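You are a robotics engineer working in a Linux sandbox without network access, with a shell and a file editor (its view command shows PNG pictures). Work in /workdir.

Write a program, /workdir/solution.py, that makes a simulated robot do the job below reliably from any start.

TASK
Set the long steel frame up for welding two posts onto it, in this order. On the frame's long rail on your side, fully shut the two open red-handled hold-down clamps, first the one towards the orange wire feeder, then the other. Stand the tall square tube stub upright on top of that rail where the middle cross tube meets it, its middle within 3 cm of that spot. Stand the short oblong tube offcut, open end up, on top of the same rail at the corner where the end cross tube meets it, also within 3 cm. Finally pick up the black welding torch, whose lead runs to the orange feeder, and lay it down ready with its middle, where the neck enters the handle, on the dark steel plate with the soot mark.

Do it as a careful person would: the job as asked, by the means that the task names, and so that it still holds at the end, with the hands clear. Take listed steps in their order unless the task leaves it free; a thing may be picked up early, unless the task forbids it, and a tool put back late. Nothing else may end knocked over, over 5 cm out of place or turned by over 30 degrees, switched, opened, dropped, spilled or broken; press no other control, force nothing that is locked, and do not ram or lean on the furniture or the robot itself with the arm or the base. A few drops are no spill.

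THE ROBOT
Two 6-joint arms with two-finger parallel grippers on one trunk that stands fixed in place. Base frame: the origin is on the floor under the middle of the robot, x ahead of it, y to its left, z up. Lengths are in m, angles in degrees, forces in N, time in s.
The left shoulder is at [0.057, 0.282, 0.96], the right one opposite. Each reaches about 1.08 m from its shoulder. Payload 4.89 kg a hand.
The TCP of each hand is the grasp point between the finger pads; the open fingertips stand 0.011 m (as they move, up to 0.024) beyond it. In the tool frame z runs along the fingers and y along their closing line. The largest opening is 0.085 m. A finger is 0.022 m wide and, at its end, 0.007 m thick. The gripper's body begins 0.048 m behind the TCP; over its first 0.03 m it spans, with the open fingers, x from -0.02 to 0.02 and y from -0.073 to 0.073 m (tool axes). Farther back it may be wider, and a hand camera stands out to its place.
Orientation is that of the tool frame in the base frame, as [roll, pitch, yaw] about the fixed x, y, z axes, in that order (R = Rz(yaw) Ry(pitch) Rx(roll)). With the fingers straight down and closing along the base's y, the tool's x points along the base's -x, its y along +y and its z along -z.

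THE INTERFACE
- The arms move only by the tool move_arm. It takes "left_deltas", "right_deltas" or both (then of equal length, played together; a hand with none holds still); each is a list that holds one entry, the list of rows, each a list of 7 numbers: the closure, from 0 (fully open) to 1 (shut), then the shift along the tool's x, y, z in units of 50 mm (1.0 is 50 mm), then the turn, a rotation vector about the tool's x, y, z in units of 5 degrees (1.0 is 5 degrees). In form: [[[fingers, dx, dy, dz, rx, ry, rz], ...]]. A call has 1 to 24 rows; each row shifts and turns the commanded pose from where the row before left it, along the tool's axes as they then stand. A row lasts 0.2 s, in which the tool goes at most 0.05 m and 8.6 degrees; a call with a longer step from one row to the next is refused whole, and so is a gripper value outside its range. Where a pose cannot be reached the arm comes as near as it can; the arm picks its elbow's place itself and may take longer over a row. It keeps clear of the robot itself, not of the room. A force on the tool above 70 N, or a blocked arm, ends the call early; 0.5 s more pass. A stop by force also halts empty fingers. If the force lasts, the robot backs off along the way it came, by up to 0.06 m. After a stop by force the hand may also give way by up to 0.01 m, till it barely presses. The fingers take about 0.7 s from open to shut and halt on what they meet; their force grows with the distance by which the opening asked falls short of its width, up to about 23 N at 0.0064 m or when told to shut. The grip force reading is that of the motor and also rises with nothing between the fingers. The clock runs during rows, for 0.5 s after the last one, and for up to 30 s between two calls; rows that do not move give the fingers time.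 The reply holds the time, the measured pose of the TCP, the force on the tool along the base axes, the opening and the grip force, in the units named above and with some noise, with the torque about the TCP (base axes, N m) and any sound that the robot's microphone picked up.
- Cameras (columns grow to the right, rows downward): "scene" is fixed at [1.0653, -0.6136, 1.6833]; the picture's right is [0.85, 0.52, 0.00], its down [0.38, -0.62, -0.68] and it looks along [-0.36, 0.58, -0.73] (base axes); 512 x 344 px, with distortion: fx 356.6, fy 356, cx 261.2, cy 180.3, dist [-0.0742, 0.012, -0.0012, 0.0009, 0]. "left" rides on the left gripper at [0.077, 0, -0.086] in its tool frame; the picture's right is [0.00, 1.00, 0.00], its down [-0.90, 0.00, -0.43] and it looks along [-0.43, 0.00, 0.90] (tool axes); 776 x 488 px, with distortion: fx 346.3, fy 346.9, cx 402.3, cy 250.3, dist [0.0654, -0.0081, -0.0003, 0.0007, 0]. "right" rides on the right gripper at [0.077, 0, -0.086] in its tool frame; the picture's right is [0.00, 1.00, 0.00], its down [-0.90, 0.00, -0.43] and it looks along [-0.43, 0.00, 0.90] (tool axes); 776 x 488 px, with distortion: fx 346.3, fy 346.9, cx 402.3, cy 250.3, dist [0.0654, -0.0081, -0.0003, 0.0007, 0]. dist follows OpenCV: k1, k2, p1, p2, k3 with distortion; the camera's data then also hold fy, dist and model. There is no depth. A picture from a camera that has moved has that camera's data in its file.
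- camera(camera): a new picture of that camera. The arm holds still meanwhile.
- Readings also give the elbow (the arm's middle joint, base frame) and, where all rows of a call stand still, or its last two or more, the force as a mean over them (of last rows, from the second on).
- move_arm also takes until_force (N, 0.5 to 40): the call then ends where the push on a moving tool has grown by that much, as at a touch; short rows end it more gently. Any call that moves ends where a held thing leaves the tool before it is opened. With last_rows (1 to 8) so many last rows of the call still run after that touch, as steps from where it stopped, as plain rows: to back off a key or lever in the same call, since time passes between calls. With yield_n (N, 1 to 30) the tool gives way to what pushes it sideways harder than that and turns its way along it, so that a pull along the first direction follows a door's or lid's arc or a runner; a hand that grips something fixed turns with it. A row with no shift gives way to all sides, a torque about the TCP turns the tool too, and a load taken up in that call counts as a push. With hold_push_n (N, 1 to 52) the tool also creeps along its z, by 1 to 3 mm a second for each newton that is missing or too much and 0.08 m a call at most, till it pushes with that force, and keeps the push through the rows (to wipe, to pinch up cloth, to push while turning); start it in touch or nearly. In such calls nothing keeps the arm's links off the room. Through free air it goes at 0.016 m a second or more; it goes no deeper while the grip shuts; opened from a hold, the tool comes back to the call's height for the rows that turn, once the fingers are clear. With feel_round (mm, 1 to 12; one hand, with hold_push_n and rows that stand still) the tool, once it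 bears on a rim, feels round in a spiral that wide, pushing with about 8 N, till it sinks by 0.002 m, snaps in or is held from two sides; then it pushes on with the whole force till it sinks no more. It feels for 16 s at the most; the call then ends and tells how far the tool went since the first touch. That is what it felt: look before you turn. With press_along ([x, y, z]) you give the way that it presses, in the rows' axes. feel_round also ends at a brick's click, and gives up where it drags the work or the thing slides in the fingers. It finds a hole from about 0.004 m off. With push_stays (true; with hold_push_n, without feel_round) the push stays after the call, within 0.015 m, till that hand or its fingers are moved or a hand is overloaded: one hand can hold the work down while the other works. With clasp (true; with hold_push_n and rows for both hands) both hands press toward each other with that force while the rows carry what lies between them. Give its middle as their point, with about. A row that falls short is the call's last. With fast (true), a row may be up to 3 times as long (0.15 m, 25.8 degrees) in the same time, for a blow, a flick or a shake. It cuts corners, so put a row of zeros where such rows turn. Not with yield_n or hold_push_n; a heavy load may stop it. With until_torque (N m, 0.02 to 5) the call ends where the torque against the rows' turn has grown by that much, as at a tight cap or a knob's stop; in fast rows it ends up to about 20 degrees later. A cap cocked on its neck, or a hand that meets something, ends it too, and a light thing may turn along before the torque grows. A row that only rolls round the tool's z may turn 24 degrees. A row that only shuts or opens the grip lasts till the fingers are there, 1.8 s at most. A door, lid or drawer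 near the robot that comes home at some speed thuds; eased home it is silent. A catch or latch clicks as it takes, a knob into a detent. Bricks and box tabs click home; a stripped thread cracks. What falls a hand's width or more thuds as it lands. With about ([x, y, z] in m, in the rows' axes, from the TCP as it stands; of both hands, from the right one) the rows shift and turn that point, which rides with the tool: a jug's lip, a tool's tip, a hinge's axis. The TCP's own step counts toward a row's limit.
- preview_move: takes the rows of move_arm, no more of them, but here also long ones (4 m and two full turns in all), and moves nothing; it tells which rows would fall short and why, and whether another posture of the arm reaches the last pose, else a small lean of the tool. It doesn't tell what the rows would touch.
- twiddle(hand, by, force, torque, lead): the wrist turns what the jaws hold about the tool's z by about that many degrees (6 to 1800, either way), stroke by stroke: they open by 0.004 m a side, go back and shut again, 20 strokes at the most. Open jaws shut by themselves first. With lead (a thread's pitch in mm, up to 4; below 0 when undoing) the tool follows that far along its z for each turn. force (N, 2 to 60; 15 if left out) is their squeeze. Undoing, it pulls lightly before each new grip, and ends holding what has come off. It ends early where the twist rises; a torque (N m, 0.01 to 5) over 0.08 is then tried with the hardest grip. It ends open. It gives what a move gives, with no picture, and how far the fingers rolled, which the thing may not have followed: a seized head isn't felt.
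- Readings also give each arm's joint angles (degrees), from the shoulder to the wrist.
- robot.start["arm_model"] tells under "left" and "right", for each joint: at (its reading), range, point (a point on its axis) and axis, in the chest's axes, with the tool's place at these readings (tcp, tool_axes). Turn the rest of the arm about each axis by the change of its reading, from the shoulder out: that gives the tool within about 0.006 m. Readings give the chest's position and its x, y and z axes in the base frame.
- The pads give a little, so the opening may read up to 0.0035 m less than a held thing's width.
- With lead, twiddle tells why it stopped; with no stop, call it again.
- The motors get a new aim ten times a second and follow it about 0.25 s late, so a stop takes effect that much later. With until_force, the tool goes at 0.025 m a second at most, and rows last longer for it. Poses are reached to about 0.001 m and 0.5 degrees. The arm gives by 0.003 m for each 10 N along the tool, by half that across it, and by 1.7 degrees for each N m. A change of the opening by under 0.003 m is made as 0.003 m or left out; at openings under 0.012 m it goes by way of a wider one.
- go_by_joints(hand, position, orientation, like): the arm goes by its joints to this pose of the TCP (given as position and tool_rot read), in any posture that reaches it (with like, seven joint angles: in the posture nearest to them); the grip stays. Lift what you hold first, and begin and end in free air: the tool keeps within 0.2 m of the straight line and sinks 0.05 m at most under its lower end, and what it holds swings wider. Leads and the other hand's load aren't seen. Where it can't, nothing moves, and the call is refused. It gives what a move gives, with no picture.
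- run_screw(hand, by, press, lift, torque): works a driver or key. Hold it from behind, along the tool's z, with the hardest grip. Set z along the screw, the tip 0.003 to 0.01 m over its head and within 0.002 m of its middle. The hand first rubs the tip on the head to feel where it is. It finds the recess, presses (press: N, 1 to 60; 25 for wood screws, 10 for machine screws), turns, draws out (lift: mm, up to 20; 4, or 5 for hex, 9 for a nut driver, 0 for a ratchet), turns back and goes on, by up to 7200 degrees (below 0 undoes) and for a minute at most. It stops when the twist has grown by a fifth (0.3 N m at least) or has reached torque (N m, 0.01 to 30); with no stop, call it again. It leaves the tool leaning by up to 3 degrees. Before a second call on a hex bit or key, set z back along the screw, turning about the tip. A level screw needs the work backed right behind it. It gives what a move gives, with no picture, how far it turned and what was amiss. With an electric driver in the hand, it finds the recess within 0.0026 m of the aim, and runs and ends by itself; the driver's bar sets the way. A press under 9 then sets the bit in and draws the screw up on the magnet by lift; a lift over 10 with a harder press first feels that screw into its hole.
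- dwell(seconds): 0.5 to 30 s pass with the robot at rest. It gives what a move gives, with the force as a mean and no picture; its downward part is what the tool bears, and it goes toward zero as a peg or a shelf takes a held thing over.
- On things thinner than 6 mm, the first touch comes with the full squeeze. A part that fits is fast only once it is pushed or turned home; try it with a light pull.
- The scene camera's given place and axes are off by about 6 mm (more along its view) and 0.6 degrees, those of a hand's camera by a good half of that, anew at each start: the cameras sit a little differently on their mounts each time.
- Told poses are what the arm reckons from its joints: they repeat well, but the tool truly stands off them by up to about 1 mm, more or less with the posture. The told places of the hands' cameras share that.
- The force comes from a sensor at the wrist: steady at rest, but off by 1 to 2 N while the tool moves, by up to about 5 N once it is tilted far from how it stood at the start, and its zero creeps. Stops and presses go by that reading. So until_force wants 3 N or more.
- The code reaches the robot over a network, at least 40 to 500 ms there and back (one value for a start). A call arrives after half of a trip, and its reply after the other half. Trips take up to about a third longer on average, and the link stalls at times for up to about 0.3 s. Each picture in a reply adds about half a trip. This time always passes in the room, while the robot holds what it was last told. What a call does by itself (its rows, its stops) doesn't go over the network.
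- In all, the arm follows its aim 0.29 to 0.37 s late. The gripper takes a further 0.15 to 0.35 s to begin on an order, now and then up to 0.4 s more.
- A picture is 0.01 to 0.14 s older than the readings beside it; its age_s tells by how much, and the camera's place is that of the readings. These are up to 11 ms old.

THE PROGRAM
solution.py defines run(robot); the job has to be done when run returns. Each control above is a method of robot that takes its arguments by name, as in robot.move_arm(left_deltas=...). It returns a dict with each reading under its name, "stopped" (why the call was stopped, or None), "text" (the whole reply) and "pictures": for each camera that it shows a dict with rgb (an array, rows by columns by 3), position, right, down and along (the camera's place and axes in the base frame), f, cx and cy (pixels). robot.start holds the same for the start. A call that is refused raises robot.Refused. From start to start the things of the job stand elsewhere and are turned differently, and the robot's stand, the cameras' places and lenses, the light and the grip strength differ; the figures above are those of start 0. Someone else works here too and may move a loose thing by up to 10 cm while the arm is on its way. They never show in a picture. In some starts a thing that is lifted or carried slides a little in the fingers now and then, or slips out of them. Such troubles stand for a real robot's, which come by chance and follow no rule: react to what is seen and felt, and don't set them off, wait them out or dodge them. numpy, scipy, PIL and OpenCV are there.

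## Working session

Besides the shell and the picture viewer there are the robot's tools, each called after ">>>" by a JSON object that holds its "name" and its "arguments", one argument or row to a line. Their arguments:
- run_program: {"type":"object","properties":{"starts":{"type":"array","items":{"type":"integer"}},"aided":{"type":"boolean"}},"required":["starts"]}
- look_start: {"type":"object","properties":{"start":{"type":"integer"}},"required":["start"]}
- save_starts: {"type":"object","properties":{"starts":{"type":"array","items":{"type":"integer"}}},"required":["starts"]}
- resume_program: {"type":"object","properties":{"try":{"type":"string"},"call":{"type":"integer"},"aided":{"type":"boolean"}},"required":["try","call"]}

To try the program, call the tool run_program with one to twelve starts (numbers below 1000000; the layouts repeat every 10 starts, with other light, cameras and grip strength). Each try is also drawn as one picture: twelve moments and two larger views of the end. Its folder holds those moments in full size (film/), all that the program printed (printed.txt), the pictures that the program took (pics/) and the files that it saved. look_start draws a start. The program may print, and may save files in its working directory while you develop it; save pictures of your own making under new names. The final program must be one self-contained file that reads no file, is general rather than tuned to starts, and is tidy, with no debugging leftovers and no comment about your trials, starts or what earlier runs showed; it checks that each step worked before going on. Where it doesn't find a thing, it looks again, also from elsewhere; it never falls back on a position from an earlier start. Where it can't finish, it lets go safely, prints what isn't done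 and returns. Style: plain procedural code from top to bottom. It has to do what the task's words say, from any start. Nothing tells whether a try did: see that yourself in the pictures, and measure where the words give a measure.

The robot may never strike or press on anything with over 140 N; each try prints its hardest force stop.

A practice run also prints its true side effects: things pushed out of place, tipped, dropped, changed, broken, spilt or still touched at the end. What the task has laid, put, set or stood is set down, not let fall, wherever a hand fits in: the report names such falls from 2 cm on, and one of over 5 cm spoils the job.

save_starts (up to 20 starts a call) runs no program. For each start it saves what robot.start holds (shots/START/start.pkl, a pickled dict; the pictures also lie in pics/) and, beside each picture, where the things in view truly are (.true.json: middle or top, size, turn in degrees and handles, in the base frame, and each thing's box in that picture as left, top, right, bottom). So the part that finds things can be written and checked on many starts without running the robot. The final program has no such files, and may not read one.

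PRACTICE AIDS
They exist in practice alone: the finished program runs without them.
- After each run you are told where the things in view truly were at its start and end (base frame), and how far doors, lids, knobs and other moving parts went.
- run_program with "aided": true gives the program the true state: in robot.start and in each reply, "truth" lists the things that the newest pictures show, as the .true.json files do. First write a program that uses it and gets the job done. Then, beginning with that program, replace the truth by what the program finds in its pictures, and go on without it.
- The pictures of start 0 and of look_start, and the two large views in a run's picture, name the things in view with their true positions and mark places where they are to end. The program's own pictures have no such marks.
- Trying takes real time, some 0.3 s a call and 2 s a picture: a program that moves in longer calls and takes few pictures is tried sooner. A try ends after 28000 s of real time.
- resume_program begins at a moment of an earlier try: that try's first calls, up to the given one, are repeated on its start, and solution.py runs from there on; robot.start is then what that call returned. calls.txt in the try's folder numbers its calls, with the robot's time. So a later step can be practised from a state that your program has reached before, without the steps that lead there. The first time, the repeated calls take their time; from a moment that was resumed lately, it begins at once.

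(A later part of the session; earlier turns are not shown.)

View /workdir/v/a.png

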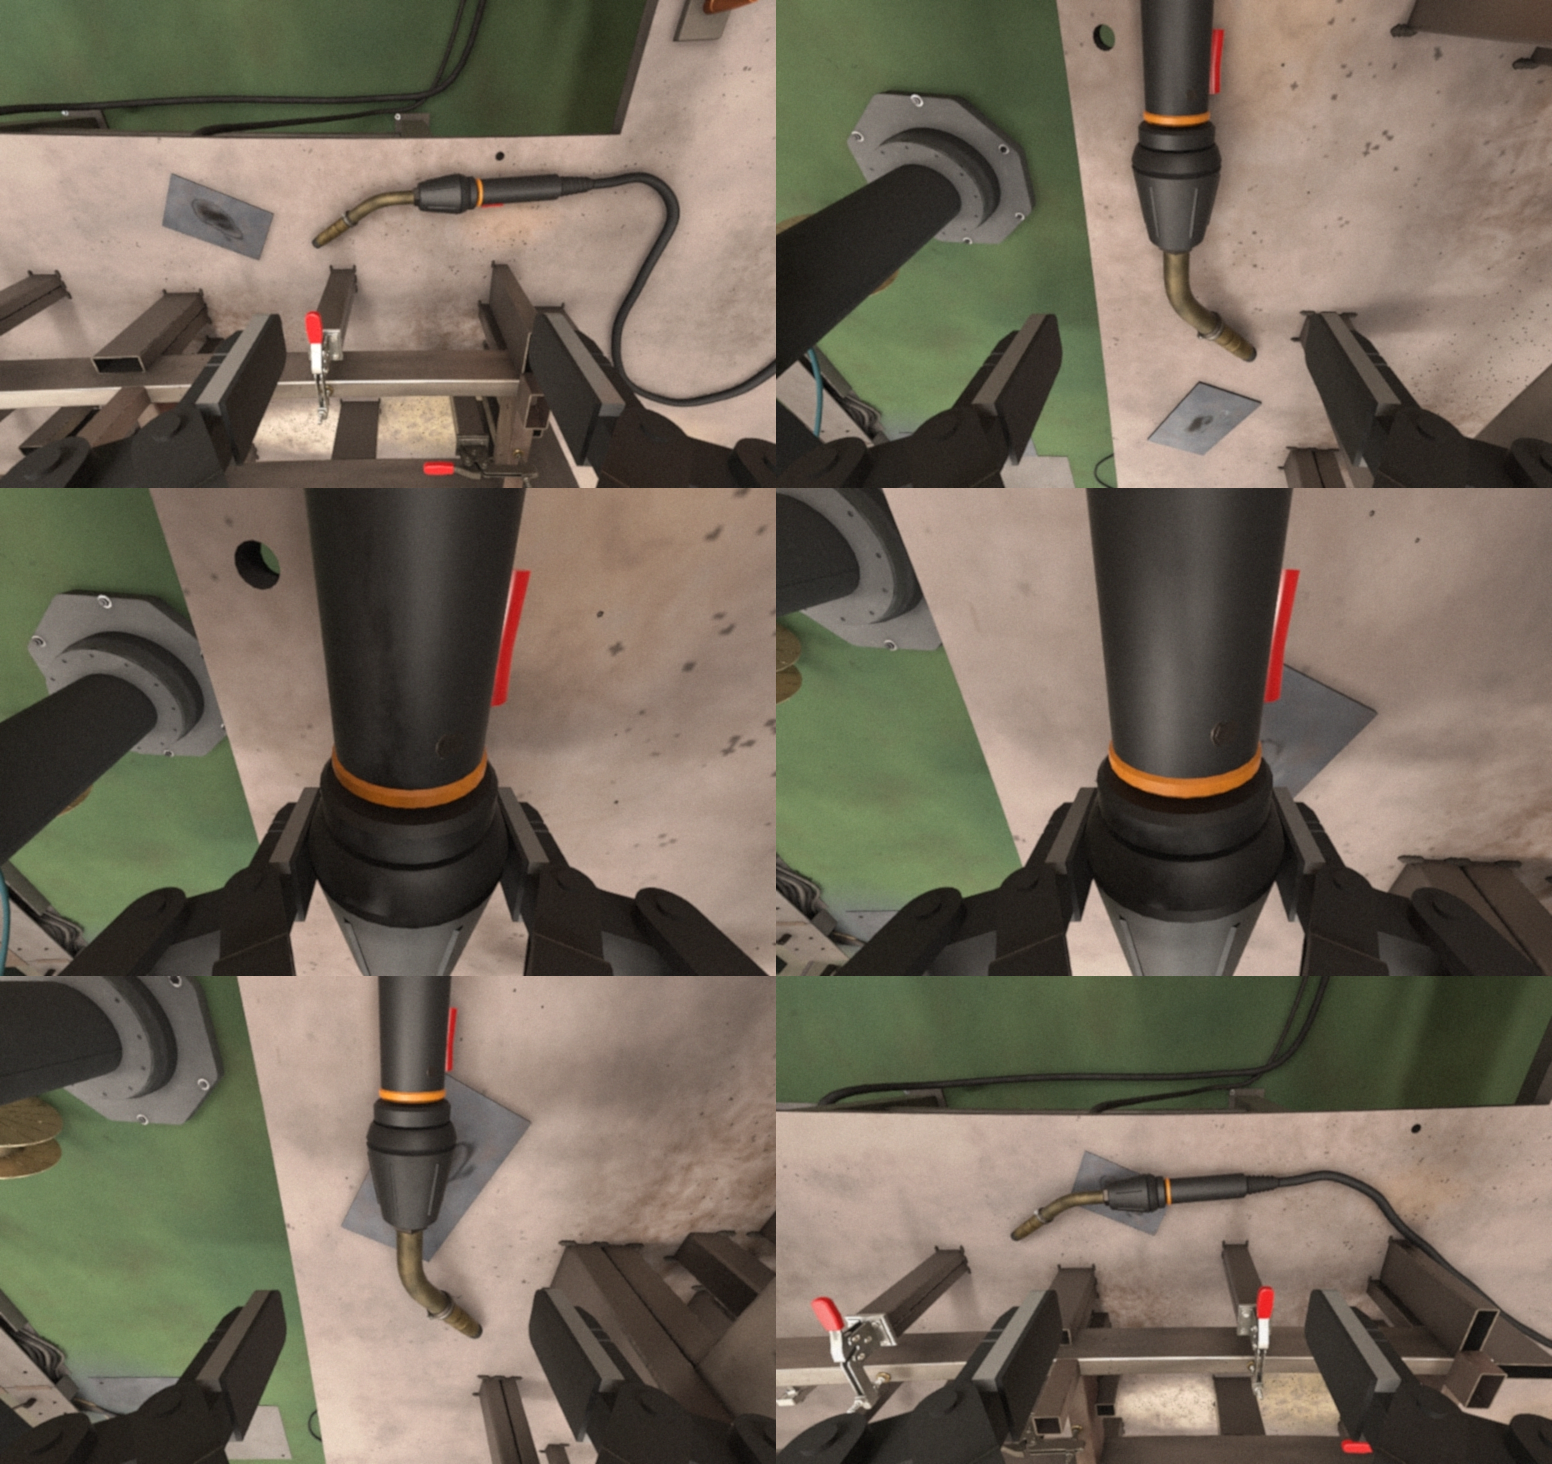

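>>> {"name": "run_program", "arguments": {
  "starts": [1,2,3,4,5,6],
  "aided": true
}}

```text
start 1: the program ran to its end; ended at 177 s after 96 calls; force stops 1, the hardest at 70 N; side effects: stub was dropped, not set down; square tube stub was let fall 6 cm into its place; picture: runs/007_start1/film.png
truly, at the start (base frame, m): plain rail near clamp middle [0.807, 0.197, 0.984], turned to 62.0 degrees (shut 0.0, open 62.0); plain rail far clamp middle [0.811, -0.284, 0.984], turned to 62.0 degrees (shut 0.0, open 62.0); square tube stub middle [0.617, -0.602, 0.8], turned 18.0 degrees; part-welded steel frame middle [0.999, -0.256, 0.91], turned 180.0 degrees; tube offcut middle [0.742, -0.128, 0.777], turned 165.0 degrees; black welding torch middle [0.707, 0.364, 0.773], turned 44.0 degrees; wide test plate middle [0.74, 0.019, 0.762], turned -60.0 degrees; plain rail far clamp bar middle [0.84, -0.284, 0.996], turned to 90.0 degrees (shut 0.0, open 90.0)
truly, at the end (base frame, m): plain rail near clamp middle [0.787, 0.197, 0.962], turned to -0.0 degrees (shut 0.0, open 62.0); plain rail far clamp middle [0.791, -0.284, 0.962], turned to -0.0 degrees (shut 0.0, open 62.0); square tube stub middle [0.692, -0.06, 0.8], turned 0.0 degrees; part-welded steel frame middle [0.999, -0.256, 0.91], turned 180.0 degrees; tube offcut middle [0.896, 0.465, 0.957], turned -180.0 degrees; black welding torch middle [0.761, 0.047, 0.772], turned 46.0 degrees; wide test plate middle [0.74, 0.019, 0.762], turned -60.0 degrees; plain rail near clamp bar middle [0.875, 0.197, 0.962], turned to 0.0 degrees (shut 0.0, open 90.0)
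truly, parts that move: plain rail near clamp turns from 0 (shut) to 62 (open) degrees: 62 at the start, -0 to 62 on the way, -0 at the end; plain rail far clamp turns from 0 (shut) to 62 (open) degrees: 62 at the start, -0 to 62 on the way, -0 at the end; plain rail far clamp bar turns from 0 (shut) to 90 (open) degrees: 90 at the start, -0 to 90 on the way, 0 at the end; plain rail near clamp bar turns from 0 (shut) to 90 (open) degrees: 90 at the start, -0 to 90 on the way, 0 at the end; end tube clamp turns from 0 (shut) to 62 (open) degrees: -0 at the start, -0 to -0 on the way, -0 at the end; end tube clamp bar turns from 0 (shut) to 90 (open) degrees: 0 at the start, 0 to 0 on the way, 0 at the end; cross tube clamp bar turns from 0 (shut) to 90 (open) degrees: 0 at the start, 0 to 0 on the way, 0 at the end; black welding torch trigger slides from 0 (shut) to 4 (open) mm: -0 at the start, -0 to -0 on the way, -0 at the end
ilt': 103}
left t 148.3 pos [0.6719 0.3763 0.8309] err [-0.0001  0.0003 -0.0011] rot [-0.   0.1  0.2] F [0.3, -0.1, -8.3] T [-0.1, 0.1, -0.01] w 0.0585 stop None []
   SEE black welding torch {'centre': [0.712, 0.364, 0.812], 'yaw': 44.0, 'tilt': 103}
   SEE black welding torch {'centre': [0.712, 0.364, 0.812], 'yaw': 44.0, 'tilt': 103}
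left t 151.8 pos [0.6876 0.2722 0.8325] err [-0.0002  0.0008 -0.0008] rot [0.1 0.1 0.1] F [0.8, 0.9, -7.7] T [-0.23, 0.14, -0.07] w 0.0585 stop None []
   SEE black welding torch {'centre': [0.728, 0.26, 0.814], 'yaw': 44.0, 'tilt': 103}
left t 154.6 pos [0.7035 0.1681 0.8339] err [-0.0002  0.0013 -0.0007] rot [0.1 0.1 0.1] F [1.5, 0.6, -8.0] T [-0.15, 0.21, -0.12] w 0.0585 stop None []
   SEE black welding torch {'centre': [0.744, 0.155, 0.816], 'yaw': 44.0, 'tilt': 102}
left t 157.6 pos [0.7197 0.0602 0.8354] err [-0.0003  0.0012 -0.0006] rot [0.1 0.  0.1] F [1.7, 0.7, -8.8] T [-0.16, 0.25, -0.11] w 0.0585 stop None []
   SEE black welding torch {'centre': [0.759, 0.047, 0.817], 'yaw': 44.0, 'tilt': 101}
   SEE black welding torch {'centre': [0.759, 0.047, 0.817], 'yaw': 44.0, 'tilt': 101}
left t 160.8 pos [0.7196 0.0604 0.8157] err [-0.0004  0.0014 -0.0003] rot [0.2 0.  0.1] F [1.3, -1.1, -6.9] T [0.12, 0.2, -0.05] w 0.0585 stop None []
left t 162.5 pos [0.7196 0.0606 0.805 ] err [-0.0004  0.0016 -0.001 ] rot [0.2 0.1 0.2] F [1.0, -0.3, -8.3] T [-0.02, 0.19, -0.03] w 0.0585 stop None []
left t 163.9 pos [0.72   0.0601 0.8001] err [ 0.      0.0011 -0.0009] rot [0.3 0.1 0.1] F [1.3, -0.5, -7.5] T [0.05, 0.22, -0.04] w 0.0585 stop None []
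left t 165.3 pos [0.7193 0.0602 0.7955] err [-0.0007  0.0012 -0.0005] rot [0.4 0.1 0.1] F [1.1, -1.0, -6.6] T [0.2, 0.21, -0.05] w 0.0585 stop None []
left t 166.5 pos [0.7193 0.0602 0.7954] err [-0.0007  0.0012  0.0024] rot [0.4 0.1 0.1] F [0.2, -0.1, -0.5] T [0.11, 0.23, -0.04] w 0.0585 stop None []
grip 0 0.0849 0.1 [0.7, -0.1, 1.0]
left t 171.6 pos [0.7193 0.0603 0.9449] err [-0.0007  0.0013 -0.0011] rot [0.4 0.1 0.2] F [1.5, -0.1, 0.8] T [0.05, 0.22, -0.06] w 0.0849 stop None []
   SEE black welding torch {'centre': [0.761, 0.047, 0.772], 'yaw': 46.0, 'tilt': 106}
left t 175.5 pos [0.5995 0.1002 1.1992] err [-0.0005  0.0002 -0.0008] rot [ 0.1 -0.1 -0.2] F [1.2, -0.1, 0.3] T [0.02, 0.15, 0.0] w 0.0849 stop None []
   SEE black welding torch {'centre': [0.761, 0.047, 0.772], 'yaw': 46.0, 'tilt': 106}
   SEE black welding torch {'centre': [0.761, 0.047, 0.772], 'yaw': 46.0, 'tilt': 106}

start 2: the program ran to its end; ended at 166 s after 94 calls; force stops 0; side effects: none; picture: runs/007_start2/film.png
truly, at the start (base frame, m): plain rail near clamp middle [0.907, 0.147, 0.984], turned to 62.0 degrees (shut 0.0, open 62.0); plain rail far clamp middle [0.911, -0.334, 0.984], turned to 62.0 degrees (shut 0.0, open 62.0); square tube stub middle [0.838, -0.648, 0.8], turned -131.0 degrees; part-welded steel frame middle [1.099, -0.306, 0.91], turned 180.0 degrees; tube offcut middle [0.822, -0.241, 0.777], turned 71.0 degrees; black welding torch middle [0.807, 0.314, 0.773], turned 44.0 degrees; wide test plate middle [0.776, -0.017, 0.762], turned 161.0 degrees; orange wire feeder volts dial middle [0.468, 0.692, 0.94], turned to -0.0 degrees (shut -50.0, open 55.0); orange wire feeder wire speed dial middle [0.468, 0.787, 0.94], turned to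 -0.0 degrees (shut -50.0, open 55.0); orange wire feeder trigger mode switch middle [0.468, 0.69, 0.872], turned to -35.0 degrees (shut -35.0, open 35.0); orange wire feeder door middle [0.232, 0.848, 0.919], turned to 0.0 degrees (shut 0.0, open 100.0)
truly, at the end (base frame, m): plain rail near clamp middle [0.887, 0.147, 0.962], turned to -0.0 degrees (shut 0.0, open 62.0); plain rail far clamp middle [0.891, -0.334, 0.962], turned to -0.0 degrees (shut 0.0, open 62.0); square tube stub middle [0.995, -0.101, 0.98], turned -90.0 degrees; part-welded steel frame middle [1.099, -0.306, 0.91], turned 180.0 degrees; tube offcut middle [0.998, 0.414, 0.957], turned 90.0 degrees; black welding torch middle [0.795, 0.01, 0.772], turned 45.0 degrees; wide test plate middle [0.776, -0.017, 0.762], turned 161.0 degrees; plain rail near clamp bar middle [0.975, 0.147, 0.962], turned to 0.0 degrees (shut 0.0, open 90.0)
truly, parts that move: plain rail near clamp turns from 0 (shut) to 62 (open) degrees: 62 at the start, -0 to 62 on the way, -0 at the end; plain rail far clamp turns from 0 (shut) to 62 (open) degrees: 62 at the start, -0 to 62 on the way, -0 at the end; orange wire feeder volts dial turns from -50 (shut) to 55 (open) degrees: -0 at the start, -0 to -0 on the way, -0 at the end; orange wire feeder wire speed dial turns from -50 (shut) to 55 (open) degrees: -0 at the start, -0 to -0 on the way, -0 at the end; orange wire feeder trigger mode switch turns from -35 (shut) to 35 (open) degrees: -35 at the start, -35 to -35 on the way, -35 at the end; orange wire feeder door turns from 0 (shut) to 100 (open) degrees: 0 at the start, 0 to 0 on the way, 0 at the end; plain rail near clamp bar turns from 0 (shut) to 90 (open) degrees: 90 at the start, 0 to 90 on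 the way, 0 at the end; end tube clamp turns from 0 (shut) to 62 (open) degrees: -0 at the start, -0 to -0 on the way, -0 at the end
 138.2 pos [0.7713 0.3263 0.8318] err [-0.0007  0.0003 -0.0002] rot [ 0.1  0.1 -0. ] F [-0.2, 0.1, -9.6] T [-0.16, 0.03, -0.03] w 0.058 stop None []
   SEE black welding torch {'centre': [0.811, 0.314, 0.813], 'yaw': 44.0, 'tilt': 103}
   SEE black welding torch {'centre': [0.811, 0.314, 0.813], 'yaw': 44.0, 'tilt': 103}
left t 141.4 pos [0.7663 0.2264 0.8325] err [-0.0004  0.0004 -0.0008] rot [-0.  -0.  -0.2] F [0.4, 0.2, -9.5] T [-0.15, 0.06, -0.11] w 0.058 stop None []
   SEE black welding torch {'centre': [0.805, 0.214, 0.814], 'yaw': 44.0, 'tilt': 103}
left t 144.4 pos [0.7599 0.1263 0.8332] err [-0.0015  0.0003 -0.0014] rot [-0.  -0.  -0.2] F [0.1, 0.8, -9.7] T [-0.22, 0.0, -0.13] w 0.058 stop None []
   SEE black welding torch {'centre': [0.8, 0.114, 0.815], 'yaw': 44.0, 'tilt': 103}
left t 147.2 pos [0.7551 0.0232 0.8354] err [-0.0009  0.0002 -0.0006] rot [-0.   0.1 -0.2] F [0.3, 0.6, -9.8] T [-0.2, 0.02, -0.13] w 0.058 stop None []
   SEE black welding torch {'centre': [0.794, 0.011, 0.817], 'yaw': 44.0, 'tilt': 103}
   SEE black welding torch {'centre': [0.794, 0.011, 0.817], 'yaw': 44.0, 'tilt': 103}
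left t 150.2 pos [0.7542 0.0226 0.8159] err [-0.0018 -0.0004 -0.0001] rot [ 0.1  0.  -0.1] F [0.5, 0.0, -9.0] T [-0.09, 0.09, -0.07] w 0.058 stop None []
left t 151.9 pos [0.7543 0.023  0.8053] err [-0.0017  0.     -0.0007] rot [ 0.1  0.  -0.1] F [0.2, 0.2, -9.4] T [-0.11, 0.05, -0.05] w 0.058 stop None []
left t 153.4 pos [0.7544 0.0225 0.8004] err [-0.0016 -0.0005 -0.0006] rot [ 0.1  0.  -0.1] F [0.3, 0.1, -8.9] T [-0.1, 0.07, -0.04] w 0.058 stop None []
left t 154.9 pos [0.7542 0.0229 0.7953] err [-0.0018 -0.0001 -0.0007] rot [ 0.2  0.1 -0.1] F [0.1, 0.1, -9.0] T [-0.07, 0.05, -0.04] w 0.058 stop None []
left t 156.2 pos [0.7543 0.0228 0.7952] err [-0.0017 -0.0002  0.0022] rot [ 0.2  0.  -0.1] F [-0.7, 0.5, -1.9] T [-0.03, 0.08, -0.04] w 0.058 stop None []
grip 0 0.0852 0.1 [0.0, 0.1, -0.2]
left t 161.3 pos [0.7546 0.0227 0.9456] err [-0.0014 -0.0003 -0.0004] rot [ 0.2  0.  -0.1] F [-0.1, -0.1, -0.6] T [-0.01, 0.0, -0.02] w 0.0852 stop None []
   SEE black welding torch {'centre': [0.795, 0.01, 0.772], 'yaw': 45.0, 'tilt': 106}
left t 165.1 pos [0.5987 0.1008 1.1995] err [-0.0013  0.0008 -0.0005] rot [ 0. -0. -0.] F [0.5, -0.1, -0.5] T [0.02, 0.08, -0.01] w 0.0852 stop None []
   SEE black welding torch {'centre': [0.795, 0.01, 0.772], 'yaw': 45.0, 'tilt': 106}
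   SEE black welding torch {'centre': [0.795, 0.01, 0.772], 'yaw': 45.0, 'tilt': 106}

start 3: the program ran to its end; ended at 198 s after 100 calls; force stops 1, the hardest at 70 N; side effects: offcut tipped; picture: runs/007_start3/film.png
truly, at the start (base frame, m): plain rail near clamp middle [0.857, 0.197, 0.984], turned to 62.0 degrees (shut 0.0, open 62.0); plain rail far clamp middle [0.861, -0.284, 0.984], turned to 62.0 degrees (shut 0.0, open 62.0); square tube stub middle [0.753, -0.175, 0.8], turned 19.0 degrees; part-welded steel frame middle [1.049, -0.256, 0.91], turned 180.0 degrees; tube offcut middle [0.727, -0.239, 0.777], turned 87.0 degrees; black welding torch middle [0.757, 0.364, 0.773], turned 44.0 degrees; wide test plate middle [0.75, -0.038, 0.762], turned -66.0 degrees; orange wire feeder volts dial middle [0.418, 0.742, 0.94], turned to -0.0 degrees (shut -50.0, open 55.0); orange wire feeder wire speed dial middle [0.418, 0.837, 0.94], turned to -0.0 degrees (shut -50.0, open 55.0); orange wire feeder trigger mode switch middle [0.418, 0.74, 0.872], turned to -35.0 degrees (shut -35.0, open 35.0); orange wire feeder inch key middle [0.412, 0.803, 0.875], slid to -0.0 (shut 0.0, open 0.004); orange wire feeder gas test key middle [0.412, 0.851, 0.875], slid to -0.0 (shut 0.0, open 0.004); plain rail far clamp bar middle [0.89, -0.284, 0.996], turned to 90.0 degrees (shut 0.0, open 90.0)
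truly, at the end (base frame, m): plain rail near clamp middle [0.837, 0.197, 0.962], turned to -0.0 degrees (shut 0.0, open 62.0); plain rail far clamp middle [0.841, -0.284, 0.962], turned to -0.0 degrees (shut 0.0, open 62.0); square tube stub middle [0.947, -0.049, 0.98], turned 0.0 degrees; part-welded steel frame middle [1.049, -0.256, 0.91], turned 180.0 degrees; tube offcut middle [0.761, -0.384, 0.775], turned 81.0 degrees; black welding torch middle [0.774, -0.012, 0.772], turned 45.0 degrees; wide test plate middle [0.75, -0.038, 0.762], turned -66.0 degrees; plain rail near clamp bar middle [0.925, 0.197, 0.962], turned to 0.0 degrees (shut 0.0, open 90.0)
truly, parts that move: plain rail near clamp turns from 0 (shut) to 62 (open) degrees: 62 at the start, -0 to 62 on the way, -0 at the end; plain rail far clamp turns from 0 (shut) to 62 (open) degrees: 62 at the start, -0 to 62 on the way, -0 at the end; orange wire feeder volts dial turns from -50 (shut) to 55 (open) degrees: -0 at the start, -0 to -0 on the way, -0 at the end; orange wire feeder wire speed dial turns from -50 (shut) to 55 (open) degrees: -0 at the start, -0 to -0 on the way, -0 at the end; orange wire feeder trigger mode switch turns from -35 (shut) to 35 (open) degrees: -35 at the start, -35 to -35 on the way, -35 at the end; orange wire feeder inch key slides from 0 (shut) to 4 (open) mm: -0 at the start, -0 to -0 on the way, -0 at the end; orange wire feeder gas test key slides from 0 (shut) to 4 (open) mm: -0 at the start, -0 to -0 on the way, -0 at the end; plain rail far clamp bar turns from 0 (shut) to 90 (open) degrees: 90 at the start, 0 to 90 on the way, 0 at the end
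t 170.1 pos [0.7209 0.3778 0.8345] err [-0.0011  0.0018  0.0025] rot [ 0.3 -0.4  0.6] F [0.1, -0.3, -9.5] T [-0.06, 0.05, 0.0] w 0.0584 stop None []
   SEE black welding torch {'centre': [0.761, 0.363, 0.794], 'yaw': 44.0, 'tilt': 102}
   SEE black welding torch {'centre': [0.761, 0.363, 0.794], 'yaw': 44.0, 'tilt': 102}
left t 173.4 pos [0.7247 0.2541 0.8343] err [0.0001 0.0015 0.001 ] rot [ 0.3 -0.4  0.4] F [0.5, 1.1, -9.6] T [-0.22, 0.05, -0.1] w 0.0584 stop None []
   SEE black welding torch {'centre': [0.765, 0.24, 0.794], 'yaw': 44.0, 'tilt': 102}
left t 176.3 pos [0.7286 0.1304 0.8341] err [ 0.0013  0.0012 -0.0005] rot [ 0.3 -0.4  0.4] F [-0.1, 0.5, -9.2] T [-0.09, -0.03, -0.09] w 0.0584 stop None []
   SEE black welding torch {'centre': [0.768, 0.116, 0.794], 'yaw': 44.0, 'tilt': 102}
left t 179.2 pos [0.7314 0.0039 0.8339] err [ 0.0014  0.0019 -0.0021] rot [ 0.3 -0.4  0.4] F [0.1, 1.5, -8.6] T [-0.17, -0.03, -0.09] w 0.0584 stop None []
   SEE black welding torch {'centre': [0.771, -0.01, 0.794], 'yaw': 44.0, 'tilt': 102}
   SEE black welding torch {'centre': [0.772, -0.01, 0.794], 'yaw': 44.0, 'tilt': 102}
left t 182.1 pos [0.7317 0.0037 0.8174] err [0.0017 0.0017 0.0014] rot [ 0.4 -0.4  0.4] F [-0.7, 0.9, -1.0] T [0.0, 0.04, -0.03] w 0.0584 stop None []
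left t 183.6 pos [0.7318 0.0038 0.8173] err [0.0018 0.0018 0.0113] rot [ 0.3 -0.5  0.4] F [-4.3, 2.5, 19.2] T [0.07, 0.28, -0.06] w 0.0584 stop None []
left t 185.0 pos [0.7325 0.0039 0.817 ] err [0.0025 0.0019 0.016 ] rot [ 0.3 -0.6  0.4] F [-5.5, 2.7, 28.3] T [0.12, 0.28, -0.03] w 0.0584 stop None []
left t 186.3 pos [0.7343 0.0034 0.8149] err [0.0043 0.0014 0.0189] rot [ 0.3 -1.2  0.5] F [-1.9, 2.0, 31.5] T [0.1, 0.07, -0.01] w 0.0584 stop None []
left t 187.5 pos [0.7332 0.003  0.8089] err [0.0032 0.001  0.0159] rot [ 0.3 -0.6  0.4] F [-0.7, 1.9, 31.2] T [0.0, 0.23, 0.01] w 0.0584 stop None []
grip 0 0.0851 0.1 [0.1, 0.0, 0.2]
left t 193.1 pos [0.7304 0.0023 0.9439] err [ 0.0004  0.0003 -0.0021] rot [ 0.6 -0.4  0.5] F [-0.1, 0.3, -0.1] T [-0.04, -0.02, 0.01] w 0.0851 stop None []
   SEE black welding torch {'centre': [0.774, -0.012, 0.772], 'yaw': 45.0, 'tilt': 106}
left t 196.7 pos [0.5975 0.0973 1.1977] err [-0.0025 -0.0027 -0.0023] rot [ 0.5 -0.4  0.3] F [0.0, 0.1, -1.0] T [-0.02, -0.01, -0.01] w 0.0851 stop None []
   SEE black welding torch {'centre': [0.774, -0.012, 0.772], 'yaw': 45.0, 'tilt': 106}
   SEE black welding torch {'centre': [0.774, -0.012, 0.772], 'yaw': 45.0, 'tilt': 106}

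start 4: the program ran to its end; ended at 174 s after 94 calls; force stops 1, the hardest at 70 N; side effects: none; picture: runs/007_start4/film.png
truly, at the start (base frame, m): plain rail near clamp middle [0.857, 0.197, 0.984], turned to 62.0 degrees (shut 0.0, open 62.0); plain rail far clamp middle [0.861, -0.284, 0.984], turned to 62.0 degrees (shut 0.0, open 62.0); square tube stub middle [0.792, -0.466, 0.8], turned -62.0 degrees; part-welded steel frame middle [1.049, -0.256, 0.91], turned 180.0 degrees; tube offcut middle [0.758, -0.151, 0.777], turned -58.0 degrees; black welding torch middle [0.757, 0.364, 0.773], turned 44.0 degrees; wide test plate middle [0.784, 0.002, 0.762], turned 177.0 degrees; plain rail near clamp bar middle [0.887, 0.197, 0.996], turned to 90.0 degrees (shut 0.0, open 90.0); plain rail far clamp bar middle [0.89, -0.284, 0.996], turned to 90.0 degrees (shut 0.0, open 90.0)
truly, at the end (base frame, m): plain rail near clamp middle [0.837, 0.197, 0.962], turned to -0.0 degrees (shut 0.0, open 62.0); plain rail far clamp middle [0.841, -0.284, 0.962], turned to -0.0 degrees (shut 0.0, open 62.0); square tube stub middle [0.944, -0.05, 0.98], turned -89.0 degrees; part-welded steel frame middle [1.049, -0.256, 0.91], turned 180.0 degrees; tube offcut middle [0.946, 0.466, 0.957], turned 0.0 degrees; black welding torch middle [0.804, 0.03, 0.772], turned 46.0 degrees; wide test plate middle [0.784, 0.002, 0.762], turned 177.0 degrees; plain rail near clamp bar middle [0.925, 0.197, 0.962], turned to 0.0 degrees (shut 0.0, open 90.0)
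truly, parts that move: plain rail near clamp turns from 0 (shut) to 62 (open) degrees: 62 at the start, -0 to 62 on the way, -0 at the end; plain rail far clamp turns from 0 (shut) to 62 (open) degrees: 62 at the start, -0 to 62 on the way, -0 at the end; plain rail near clamp bar turns from 0 (shut) to 90 (open) degrees: 90 at the start, -0 to 90 on the way, 0 at the end; plain rail far clamp bar turns from 0 (shut) to 90 (open) degrees: 90 at the start, 0 to 90 on the way, 0 at the end; end tube clamp turns from 0 (shut) to 62 (open) degrees: -0 at the start, -0 to -0 on the way, -0 at the end; end tube clamp bar turns from 0 (shut) to 90 (open) degrees: 0 at the start, 0 to 0 on the way, 0 at the end; cross tube clamp bar turns from 0 (shut) to 90 (open) degrees: 0 at the start, 0 to 0 on the way, 0 at the end; black welding torch trigger slides from 0 (shut) to 4 (open) mm: -0 at the start, -0 to -0 on the way, -0 at the end
 142.9 pos [0.7214 0.3771 0.8308] err [-0.0006  0.0011 -0.0012] rot [ 0.1  0.  -0. ] F [0.3, 1.3, -10.0] T [-0.29, 0.07, -0.02] w 0.058 stop None []
   SEE black welding torch {'centre': [0.761, 0.364, 0.812], 'yaw': 44.0, 'tilt': 103}
   SEE black welding torch {'centre': [0.761, 0.364, 0.812], 'yaw': 44.0, 'tilt': 103}
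left t 146.6 pos [0.7351 0.2668 0.8318] err [-0.0008  0.001  -0.0015] rot [ 0.2 -0.1 -0.1] F [0.0, 1.1, -9.3] T [-0.29, 0.02, -0.04] w 0.058 stop None []
   SEE black welding torch {'centre': [0.774, 0.254, 0.813], 'yaw': 44.0, 'tilt': 103}
left t 149.6 pos [0.7487 0.156  0.8333] err [-0.001   0.0004 -0.0013] rot [ 0.2 -0.1 -0.2] F [0.5, 1.5, -10.0] T [-0.33, 0.05, -0.09] w 0.058 stop None []
   SEE black welding torch {'centre': [0.788, 0.144, 0.815], 'yaw': 44.0, 'tilt': 103}
left t 152.7 pos [0.7629 0.0429 0.8341] err [-0.0011  0.0009 -0.0019] rot [ 0.2 -0.1 -0.2] F [0.6, 1.8, -10.0] T [-0.34, 0.07, -0.08] w 0.058 stop None []
   SEE black welding torch {'centre': [0.802, 0.03, 0.816], 'yaw': 44.0, 'tilt': 103}
   SEE black welding torch {'centre': [0.802, 0.03, 0.816], 'yaw': 44.0, 'tilt': 103}
left t 156.2 pos [0.763  0.0436 0.814 ] err [-0.001   0.0016 -0.002 ] rot [ 0.3 -0.1 -0.1] F [0.2, 1.1, -9.4] T [-0.24, 0.04, -0.01] w 0.058 stop None []
left t 157.9 pos [0.7625 0.0426 0.8039] err [-0.0015  0.0006 -0.0021] rot [ 0.3 -0.1 -0.1] F [0.2, 0.6, -9.4] T [-0.16, 0.05, -0.01] w 0.058 stop None []
left t 159.5 pos [0.7626 0.0433 0.7989] err [-0.0014  0.0013 -0.0021] rot [ 0.3 -0.1  0. ] F [0.6, 1.3, -9.3] T [-0.25, 0.12, -0.02] w 0.058 stop None []
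left t 161.0 pos [0.7627 0.043  0.7954] err [-0.0013  0.001  -0.0006] rot [ 0.2  0.  -0.1] F [0.0, 0.9, -5.6] T [-0.14, 0.09, -0.01] w 0.058 stop None []
left t 162.4 pos [0.7627 0.043  0.7953] err [-0.0013  0.001   0.0023] rot [ 0.2  0.  -0.1] F [-0.6, 0.7, 1.3] T [-0.1, 0.09, 0.0] w 0.058 stop None []
grip 0 0.0853 0.2 [0.3, 0.9, -0.7]
left t 167.9 pos [0.7631 0.0425 0.9443] err [-0.0009  0.0005 -0.0017] rot [ 0.3  0.  -0.1] F [-0.1, 0.9, -1.1] T [-0.15, 0.0, 0.02] w 0.0853 stop None []
   SEE black welding torch {'centre': [0.804, 0.03, 0.772], 'yaw': 46.0, 'tilt': 106}
left t 171.9 pos [0.5981 0.1002 1.1977] err [-0.0019  0.0002 -0.0023] rot [ 0.2 -0.1  0. ] F [0.0, -0.3, -0.8] T [0.06, 0.0, 0.01] w 0.0853 stop None []
   SEE black welding torch {'centre': [0.804, 0.03, 0.772], 'yaw': 46.0, 'tilt': 106}
   SEE black welding torch {'centre': [0.804, 0.03, 0.772], 'yaw': 46.0, 'tilt': 106}

start 5: the program ran to its end; ended at 133 s after 93 calls; force stops 1, the hardest at 70 N; side effects: none; picture: runs/007_start5/film.png
truly, at the start (base frame, m): plain rail near clamp middle [0.907, 0.197, 0.984], turned to 62.0 degrees (shut 0.0, open 62.0); plain rail far clamp middle [0.911, -0.284, 0.984], turned to 62.0 degrees (shut 0.0, open 62.0); square tube stub middle [0.832, -0.284, 0.8], turned -71.0 degrees; part-welded steel frame middle [1.099, -0.256, 0.91], turned 180.0 degrees; tube offcut middle [0.759, -0.165, 0.777], turned -131.0 degrees; black welding torch middle [0.807, 0.364, 0.773], turned 44.0 degrees; wide test plate middle [0.815, 0.031, 0.762], turned -177.0 degrees; plain rail near clamp bar middle [0.937, 0.197, 0.996], turned to 90.0 degrees (shut 0.0, open 90.0)
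truly, at the end (base frame, m): plain rail near clamp middle [0.887, 0.197, 0.962], turned to -0.0 degrees (shut 0.0, open 62.0); plain rail far clamp middle [0.891, -0.284, 0.962], turned to -0.0 degrees (shut 0.0, open 62.0); square tube stub middle [0.993, -0.05, 0.98], turned -90.0 degrees; part-welded steel frame middle [1.099, -0.256, 0.91], turned 180.0 degrees; tube offcut middle [0.995, 0.464, 0.957], turned -90.0 degrees; black welding torch middle [0.837, 0.059, 0.772], turned 45.0 degrees; wide test plate middle [0.815, 0.031, 0.762], turned -177.0 degrees
truly, parts that move: plain rail near clamp turns from 0 (shut) to 62 (open) degrees: 62 at the start, -0 to 62 on the way, -0 at the end; plain rail far clamp turns from 0 (shut) to 62 (open) degrees: 62 at the start, -0 to 62 on the way, -0 at the end; plain rail near clamp bar turns from 0 (shut) to 90 (open) degrees: 90 at the start, 0 to 90 on the way, 0 at the end; end tube clamp turns from 0 (shut) to 62 (open) degrees: -0 at the start, -0 to -0 on the way, -0 at the end; end tube clamp bar turns from 0 (shut) to 90 (open) degrees: 0 at the start, 0 to 0 on the way, 0 at the end; cross tube clamp bar turns from 0 (shut) to 90 (open) degrees: 0 at the start, 0 to 0 on the way, 0 at the end; drilled rail near clamp bar turns from 0 (shut) to 90 (open) degrees: 0 at the start, 0 to 0 on the way, 0 at the end; cross tube clamp turns from 0 (shut) to 62 (open) degrees: -0 at the start, -0 to -0 on the way, -0 at the end
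.7716 0.3754 0.8329] err [-0.0004 -0.0006  0.0009] rot [-0.2  0.2  0.1] F [0.2, 0.4, -8.8] T [-0.17, 0.08, -0.01] w 0.0585 stop None []
   SEE black welding torch {'centre': [0.811, 0.364, 0.812], 'yaw': 44.0, 'tilt': 103}
   SEE black welding torch {'centre': [0.811, 0.364, 0.812], 'yaw': 44.0, 'tilt': 103}
left t 113.3 pos [0.78   0.2746 0.8338] err [ 0.0004 -0.0007  0.0005] rot [-0.2  0.3 -0.1] F [0.3, 0.8, -8.9] T [-0.23, 0.06, -0.07] w 0.0585 stop None []
   SEE black welding torch {'centre': [0.819, 0.263, 0.813], 'yaw': 44.0, 'tilt': 103}
left t 115.4 pos [0.7881 0.1742 0.8351] err [ 0.0009 -0.0005  0.0005] rot [-0.2  0.2 -0.1] F [0.6, 1.2, -8.6] T [-0.24, 0.08, -0.1] w 0.0585 stop None []
   SEE black welding torch {'centre': [0.827, 0.162, 0.815], 'yaw': 44.0, 'tilt': 103}
left t 117.5 pos [0.7955 0.0703 0.8367] err [ 0.0005 -0.0007  0.0007] rot [-0.2  0.2 -0.1] F [0.8, 1.5, -8.7] T [-0.28, 0.11, -0.11] w 0.0585 stop None []
   SEE black welding torch {'centre': [0.834, 0.059, 0.816], 'yaw': 44.0, 'tilt': 102}
   SEE black welding torch {'centre': [0.835, 0.059, 0.817], 'yaw': 44.0, 'tilt': 102}
left t 119.9 pos [0.7961 0.0701 0.8166] err [ 0.0011 -0.0009  0.0006] rot [-0.2  0.2 -0. ] F [1.1, 0.4, -8.1] T [-0.12, 0.17, -0.08] w 0.0585 stop None []
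left t 121.2 pos [0.796  0.0704 0.8071] err [ 0.001  -0.0006  0.0011] rot [-0.1  0.2  0.1] F [0.4, 0.4, -8.1] T [-0.13, 0.1, -0.03] w 0.0585 stop None []
left t 122.4 pos [0.796  0.0702 0.8018] err [ 0.001  -0.0008  0.0008] rot [-0.1  0.2  0.1] F [0.8, -0.1, -8.5] T [-0.05, 0.13, -0.05] w 0.0585 stop None []
left t 123.6 pos [0.7961 0.0704 0.7972] err [ 0.0011 -0.0006  0.0012] rot [-0.1  0.2  0.1] F [0.6, 0.5, -8.1] T [-0.1, 0.13, -0.03] w 0.0585 stop None []
left t 124.5 pos [0.7962 0.0703 0.7972] err [ 0.0012 -0.0007  0.0042] rot [-0.   0.2  0.1] F [-0.1, 0.8, -0.9] T [-0.07, 0.15, -0.03] w 0.0585 stop None []
grip 0 0.0847 0.0 [0.5, 0.4, 0.9]
left t 129.1 pos [0.7957 0.0702 0.9463] err [ 0.0007 -0.0008  0.0003] rot [-0.   0.2  0.1] F [0.3, 0.1, 0.6] T [0.02, 0.07, -0.02] w 0.0847 stop None []
   SEE black welding torch {'centre': [0.837, 0.059, 0.772], 'yaw': 45.0, 'tilt': 106}
left t 132.2 pos [0.6013 0.0985 1.2015] err [ 0.0013 -0.0015  0.0015] rot [-0.  -0.   0.1] F [0.7, 0.2, -0.5] T [-0.01, 0.11, -0.01] w 0.0847 stop None []
   SEE black welding torch {'centre': [0.837, 0.059, 0.772], 'yaw': 45.0, 'tilt': 106}
   SEE black welding torch {'centre': [0.837, 0.059, 0.772], 'yaw': 45.0, 'tilt': 106}

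start 6: the program ran to its end; ended at 144 s after 94 calls; force stops 0; side effects: none; picture: runs/007_start6/film.png
truly, at the start (base frame, m): plain rail near clamp middle [0.807, 0.197, 0.984], turned to 62.0 degrees (shut 0.0, open 62.0); plain rail far clamp middle [0.811, -0.284, 0.984], turned to 62.0 degrees (shut 0.0, open 62.0); square tube stub middle [0.616, -0.447, 0.8], turned 148.0 degrees; part-welded steel frame middle [0.999, -0.256, 0.91], turned 180.0 degrees; tube offcut middle [0.737, -0.152, 0.777], turned -99.0 degrees; black welding torch middle [0.707, 0.364, 0.773], turned 44.0 degrees; wide test plate middle [0.745, -0.032, 0.762], turned -115.0 degrees; plain rail far clamp bar middle [0.84, -0.284, 0.996], turned to 90.0 degrees (shut 0.0, open 90.0); plain rail near clamp bar middle [0.837, 0.197, 0.996], turned to 90.0 degrees (shut 0.0, open 90.0)
truly, at the end (base frame, m): plain rail near clamp middle [0.787, 0.197, 0.962], turned to -0.0 degrees (shut 0.0, open 62.0); plain rail far clamp middle [0.791, -0.284, 0.962], turned to -0.0 degrees (shut 0.0, open 62.0); square tube stub middle [0.895, -0.051, 0.98], turned -180.0 degrees; part-welded steel frame middle [0.999, -0.256, 0.91], turned 180.0 degrees; tube offcut middle [0.804, -0.175, 0.777], turned -96.0 degrees; black welding torch middle [0.765, -0.003, 0.791], turned 42.0 degrees; wide test plate middle [0.745, -0.032, 0.762], turned -115.0 degrees; plain rail near clamp bar middle [0.875, 0.197, 0.962], turned to 0.0 degrees (shut 0.0, open 90.0); black welding torch trigger middle [0.744, 0.069, 0.786], slid to -0.0 (shut 0.0, open 0.004)
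truly, parts that move: plain rail near clamp turns from 0 (shut) to 62 (open) degrees: 62 at the start, -0 to 62 on the way, -0 at the end; plain rail far clamp turns from 0 (shut) to 62 (open) degrees: 62 at the start, -0 to 62 on the way, -0 at the end; plain rail far clamp bar turns from 0 (shut) to 90 (open) degrees: 90 at the start, -0 to 90 on the way, 0 at the end; plain rail near clamp bar turns from 0 (shut) to 90 (open) degrees: 90 at the start, 0 to 90 on the way, 0 at the end; end tube clamp turns from 0 (shut) to 62 (open) degrees: -0 at the start, -0 to -0 on the way, -0 at the end; end tube clamp bar turns from 0 (shut) to 90 (open) degrees: 0 at the start, 0 to 0 on the way, 0 at the end; cross tube clamp bar turns from 0 (shut) to 90 (open) degrees: 0 at the start, 0 to 0 on the way, 0 at the end; black welding torch trigger slides from 0 (shut) to 4 (open) mm: -0 at the start, -0 to -0 on the way, -0 at the end
8 0.3766 0.8326] err [-0.0002  0.0006  0.0006] rot [-0.3  0.3 -0.2] F [0.7, -0.3, -9.4] T [-0.13, 0.16, -0.03] w 0.0583 stop None []
   SEE black welding torch {'centre': [0.711, 0.364, 0.812], 'yaw': 44.0, 'tilt': 103}
   SEE black welding torch {'centre': [0.711, 0.364, 0.812], 'yaw': 44.0, 'tilt': 103}
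left t 120.6 pos [0.6885 0.255  0.8345] err [-0.001   0.0004  0.0012] rot [-0.3  0.1 -0.2] F [-0.2, 1.0, -9.0] T [-0.26, 0.0, -0.05] w 0.0583 stop None []
   SEE black welding torch {'centre': [0.727, 0.243, 0.815], 'yaw': 44.0, 'tilt': 103}
left t 123.1 pos [0.7059 0.1342 0.8369] err [-0.0011  0.0011  0.0023] rot [-0.3 -0.  -0.3] F [0.2, 0.8, -9.2] T [-0.2, 0.03, -0.1] w 0.0583 stop None []
   SEE black welding torch {'centre': [0.745, 0.122, 0.817], 'yaw': 44.0, 'tilt': 103}
left t 125.9 pos [0.723  0.0093 0.8389] err [-0.002   0.0013  0.0029] rot [-0.3  0.1 -0.2] F [0.1, 0.8, -9.3] T [-0.18, 0.03, -0.05] w 0.0583 stop None []
   SEE black welding torch {'centre': [0.762, -0.003, 0.818], 'yaw': 44.0, 'tilt': 103}
   SEE black welding torch {'centre': [0.762, -0.003, 0.818], 'yaw': 44.0, 'tilt': 103}
left t 128.4 pos [0.7236 0.0094 0.8191] err [-0.0014  0.0014  0.0031] rot [-0.5 -0.  -0.2] F [0.1, 0.3, -8.2] T [-0.29, 0.0, -0.04] w 0.0583 stop None []
left t 130.8 pos [0.7236 0.0094 0.8088] err [-0.0014  0.0014  0.0028] rot [-0.   0.3 -0.2] F [-0.3, 1.0, -7.0] T [-0.27, -0.05, 0.0] w 0.0583 stop None []
left t 132.0 pos [0.7236 0.0087 0.8061] err [-0.0014  0.0007  0.0051] rot [ 0.  -0.2 -0.2] F [0.9, 1.4, -1.6] T [-0.15, -0.29, 0.02] w 0.0583 stop None []
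left t 133.2 pos [0.7234 0.0086 0.8058] err [-0.0016  0.0006  0.0098] rot [ 0.2 -0.5 -0.1] F [-3.8, 2.3, 9.0] T [-0.08, -0.45, 0.02] w 0.0583 stop None []
left t 134.3 pos [0.7233 0.0085 0.8056] err [-0.0017  0.0005  0.0126] rot [ 0.3 -0.8 -0.1] F [-6.0, 2.4, 14.5] T [0.04, -0.52, 0.05] w 0.0583 stop None []
grip 0 0.0847 0.1 [-0.4, 0.5, -0.3]
left t 139.6 pos [0.7232 0.0088 0.948 ] err [-0.0018  0.0008  0.002 ] rot [-0.3  0.1 -0. ] F [-0.1, -0.2, -0.9] T [-0.02, -0.01, 0.0] w 0.0847 stop None []
   SEE black welding torch {'centre': [0.765, -0.003, 0.791], 'yaw': 42.0, 'tilt': 90}
left t 142.9 pos [0.5991 0.1018 1.2019] err [-0.0009  0.0018  0.0019] rot [-0.1 -0.1 -0. ] F [0.1, 0.1, 0.2] T [-0.01, -0.01, 0.0] w 0.0847 stop None []
   SEE black welding torch {'centre': [0.765, -0.003, 0.791], 'yaw': 42.0, 'tilt': 90}
   SEE black welding torch {'centre': [0.765, -0.003, 0.791], 'yaw': 42.0, 'tilt': 90}
```

```bash
cd /workdir; f(){ sed -e 's/stop None \[\]//' -e 's/rot \[[^]]*\]//' -e 's/ T \[[^]]*\]//' -e 's/err \[[^]]*\]//' -e "s/'centre': //" | cut -c1-$1; }; for s in 1 3 4 5; do grep -n "70\|above" runs/007_start$s/printed.txt | grep "stop stopped" | grep -v "as much" | f 330; done; echo S1; sed -n '26,42p' runs/007_start1/printed.txt | f 260; echo S3; sed -n '45,62p' runs/007_start3/printed.txt | f 220; echo S6;  sed -n '45,58p' runs/007_start6/printed.txt | f 200; sed -n '8,9p;20,21p' runs/007_start[26]/printed.txt | f 100
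```

```text
10:left t 21.1 pos [0.7613 0.1965 0.9912]   F [-0.5, 0.3, 3.2] w 0.0 stop stopped in row 11 (left hand): the force on the tool passed its limit at 70 N (the readings are from after the stop); the commanded pose is now the measured one []
10:left t 23.1 pos [0.8105 0.1975 0.9931]   F [-2.7, -0.1, 4.0] w 0.0 stop stopped in row 11 (left hand): the force on the tool passed its limit at 70 N (the readings are from after the stop); the commanded pose is now the measured one []
10:left t 22.0 pos [0.8106 0.1971 0.9927]   F [-1.6, 0.5, 4.6] w 0.0 stop stopped in row 11 (left hand): the force on the tool passed its limit at 70 N (the readings are from after the stop); the commanded pose is now the measured one []
23:right t 41.2 pos [ 0.8648 -0.2846  0.9923]   F [-1.0, -0.5, 0.7] w 0.0 stop stopped in row 11 (right hand): the force on the tool passed its limit at 70 N (the readings are from after the stop); the commanded pose is now the measured one []
S1
right t 51.7 pos [ 0.6503 -0.4014  1.15  ]   F [-0.7, 0.2, -0.1] w 0.0852 
right t 55.8 pos [ 0.565  -0.6201  0.8814]   F [-0.9, 1.1, -0.2] w 0.0639 
   SEE square tube stub {[0.617, -0.602, 0.8], 'yaw': 18.0, 'tilt': 0}
right t 58.6 pos [ 0.6185 -0.602   0.8246]   F [-1.2, 0.9, -0.3] w 0.0639 
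   SEE square tube stub {[0.617, -0.602, 0.8], 'yaw': 18.0, 'tilt': 0}
grip 1 0.03 24.7 [-0.8, 1.0, -0.3]
right t 62.7 pos [ 0.6183 -0.6024  0.8545]   F [-1.1, 1.0, -1.6] w 0.03 
   SEE square tube stub {[0.617, -0.603, 0.83], 'yaw': 18.0, 'tilt': 0}
right t 69.3 pos [ 0.6928 -0.05    1.0947]   F [-0.7, 0.6, -0.5] w 0.0 stop stopped in row 24 (right hand): the held thing left the tool; the commanded pose is now the measured one ['heard: thud']
   SEE square tube stub {[0.691, -0.061, 0.8], 'yaw': 0.0, 'tilt': 0}
right t 88.9 pos [ 0.8942 -0.0494  0.9991]   F [-0.9, 1.0, -0.5] w 0.0 
   SEE square tube stub {[0.692, -0.06, 0.8], 'yaw': 0.0, 'tilt': 0}
grip 0.25 0.0636 0.0 [-0.6, 0.4, -0.5]
right t 93.7 pos [ 0.8391 -0.0501  1.0598]   F [-0.4, 1.3, -0.5] w 0.0636 
   SEE square tube stub {[0.692, -0.06, 0.8], 'yaw': 0.0, 'tilt': 0}
right t 97.4 pos [ 0.6013 -0.3503  1.2044]   F [-0.4, 0.1, -0.1] w 0.0852 
right t 99.4 pos [ 0.4513 -0.5008  1.2043]   F [-1.1, -0.1, -0.5] w 0.0852 
S3
   SEE tube offcut {[0.727, -0.239, 0.777], 'yaw': 87.0, 'tilt': 0}
left t 92.0 pos [ 0.7293 -0.2387  0.7885]   F [-1.4, 0.5, 0.5] w 0.0848 
   SEE tube offcut {[0.727, -0.239, 0.777], 'yaw': 87.0, 'tilt': 0}
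grip 1 0.03 33.4 [-0.9, 0.6, 1.0]
left t 96.2 pos [ 0.7293 -0.2384  0.8195]   F [-1.0, 0.0, 1.7] w 0.03 
   SEE tube offcut {[0.733, -0.238, 0.777], 'yaw': 87.0, 'tilt': 0}
left t 100.1 pos [ 0.7452 -0.0782  1.0585]   F [-1.0, 0.2, 0.3] w 0.0 stop stopped in row 13 (left hand): the held thing left the tool; the commanded pose is now the measured one ['heard: thud']
   SEE tube offcut {[0.759, -0.382, 0.777], 'yaw': -179.0, 'tilt': 90}
left t 148.3 pos [0.9413 0.4671 0.9666]   F [-0.9, -1.1, 3.1] w 0.0 
   SEE tube offcut {[0.761, -0.384, 0.775], 'yaw': 81.0, 'tilt': 90}
grip 0 0.0848 0.0 [-0.5, 0.6, 1.1]
left t 153.0 pos [0.8951 0.4691 1.0377]   F [-0.3, 0.3, 0.5] w 0.0848 
   SEE tube offcut {[0.761, -0.384, 0.775], 'yaw': 81.0, 'tilt': 90}
left t 156.2 pos [0.5964 0.2976 1.2008]   F [0.0, 0.0, -0.3] w 0.0848 
   SEE black welding torch {[0.757, 0.364, 0.773], 'yaw': 44.0, 'tilt': 103}
left t 159.8 pos [0.7199 0.3759 0.9446]   F [-0.7, -0.4, 0.3] w 0.0848 
   SEE black welding torch {[0.757, 0.364, 0.773], 'yaw': 44.0, 'tilt': 103}
left t 162.9 pos [0.7205 0.3779 0.7945]   F [-0.3, 0.3, 0.6] w 0.0848 
S6
   SEE tube offcut {[0.737, -0.152, 0.777], 'yaw': -99.0, 'tilt': 0}
left t 82.2 pos [ 0.7362 -0.1531  0.7916]   F [-0.6, 0.3, 0.9] w 0.0847 
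   SEE tube offcut {[0.804, -0.175, 0.777], 'yaw': -96.0, 'tilt': 0}
grip 1 0.0 28.5 [-0.5, 0.4, 1.1]
left t 85.8 pos [ 0.7364 -0.1532  0.8211]   F [-0.1, 0.1, 1.1] w 0.0 
   SEE tube offcut {[0.804, -0.175, 0.777], 'yaw': -96.0, 'tilt': 0}
left t 94.2 pos [0.8959 0.4643 1.    ]   F [0.0, 0.2, 1.1] w 0.0 
   SEE tube offcut {[0.804, -0.175, 0.777], 'yaw': -96.0, 'tilt': 0}
left t 98.2 pos [0.896  0.4638 0.9664]   F [0.1, 0.2, 2.3] w 0.0 stop stopped in row 14 (left hand): the force on the tool changed by as much as was asked; the commanded pose now lies on the row's lin
   SEE tube offcut {[0.804, -0.175, 0.777], 'yaw': -96.0, 'tilt': 0}
grip 0 0.0852 0.1 [-0.1, -0.1, 0.5]
left t 102.5 pos [0.8536 0.4643 1.0337]   F [0.3, 0.6, 0.7] w 0.0852 
   SEE tube offcut {[0.804, -0.175, 0.777], 'yaw': -96.0, 'tilt': 0}
left t 105.2 pos [0.5995 0.3013 1.2008]   F [0.0, 0.2, 0.3] w 0.0852 
left t 18.2 pos [0.8617 0.1476 0.999 ]   F [0.3, -1.6, 1.6] w 0.0 stop stopped in row 7 (left hand):
left t 20.0 pos [0.8616 0.1478 0.9985]   F [-3.6, -1.6, 19.4] w 0.0 
grip 1 0.0 28.2 [-0.4, -0.1, -0.7]
right t 45.9 pos [ 0.8662 -0.3343  0.9982]   F [0.4, 0.5, 1.0] w 0.0 stop stopped in row 7 (right ha
```

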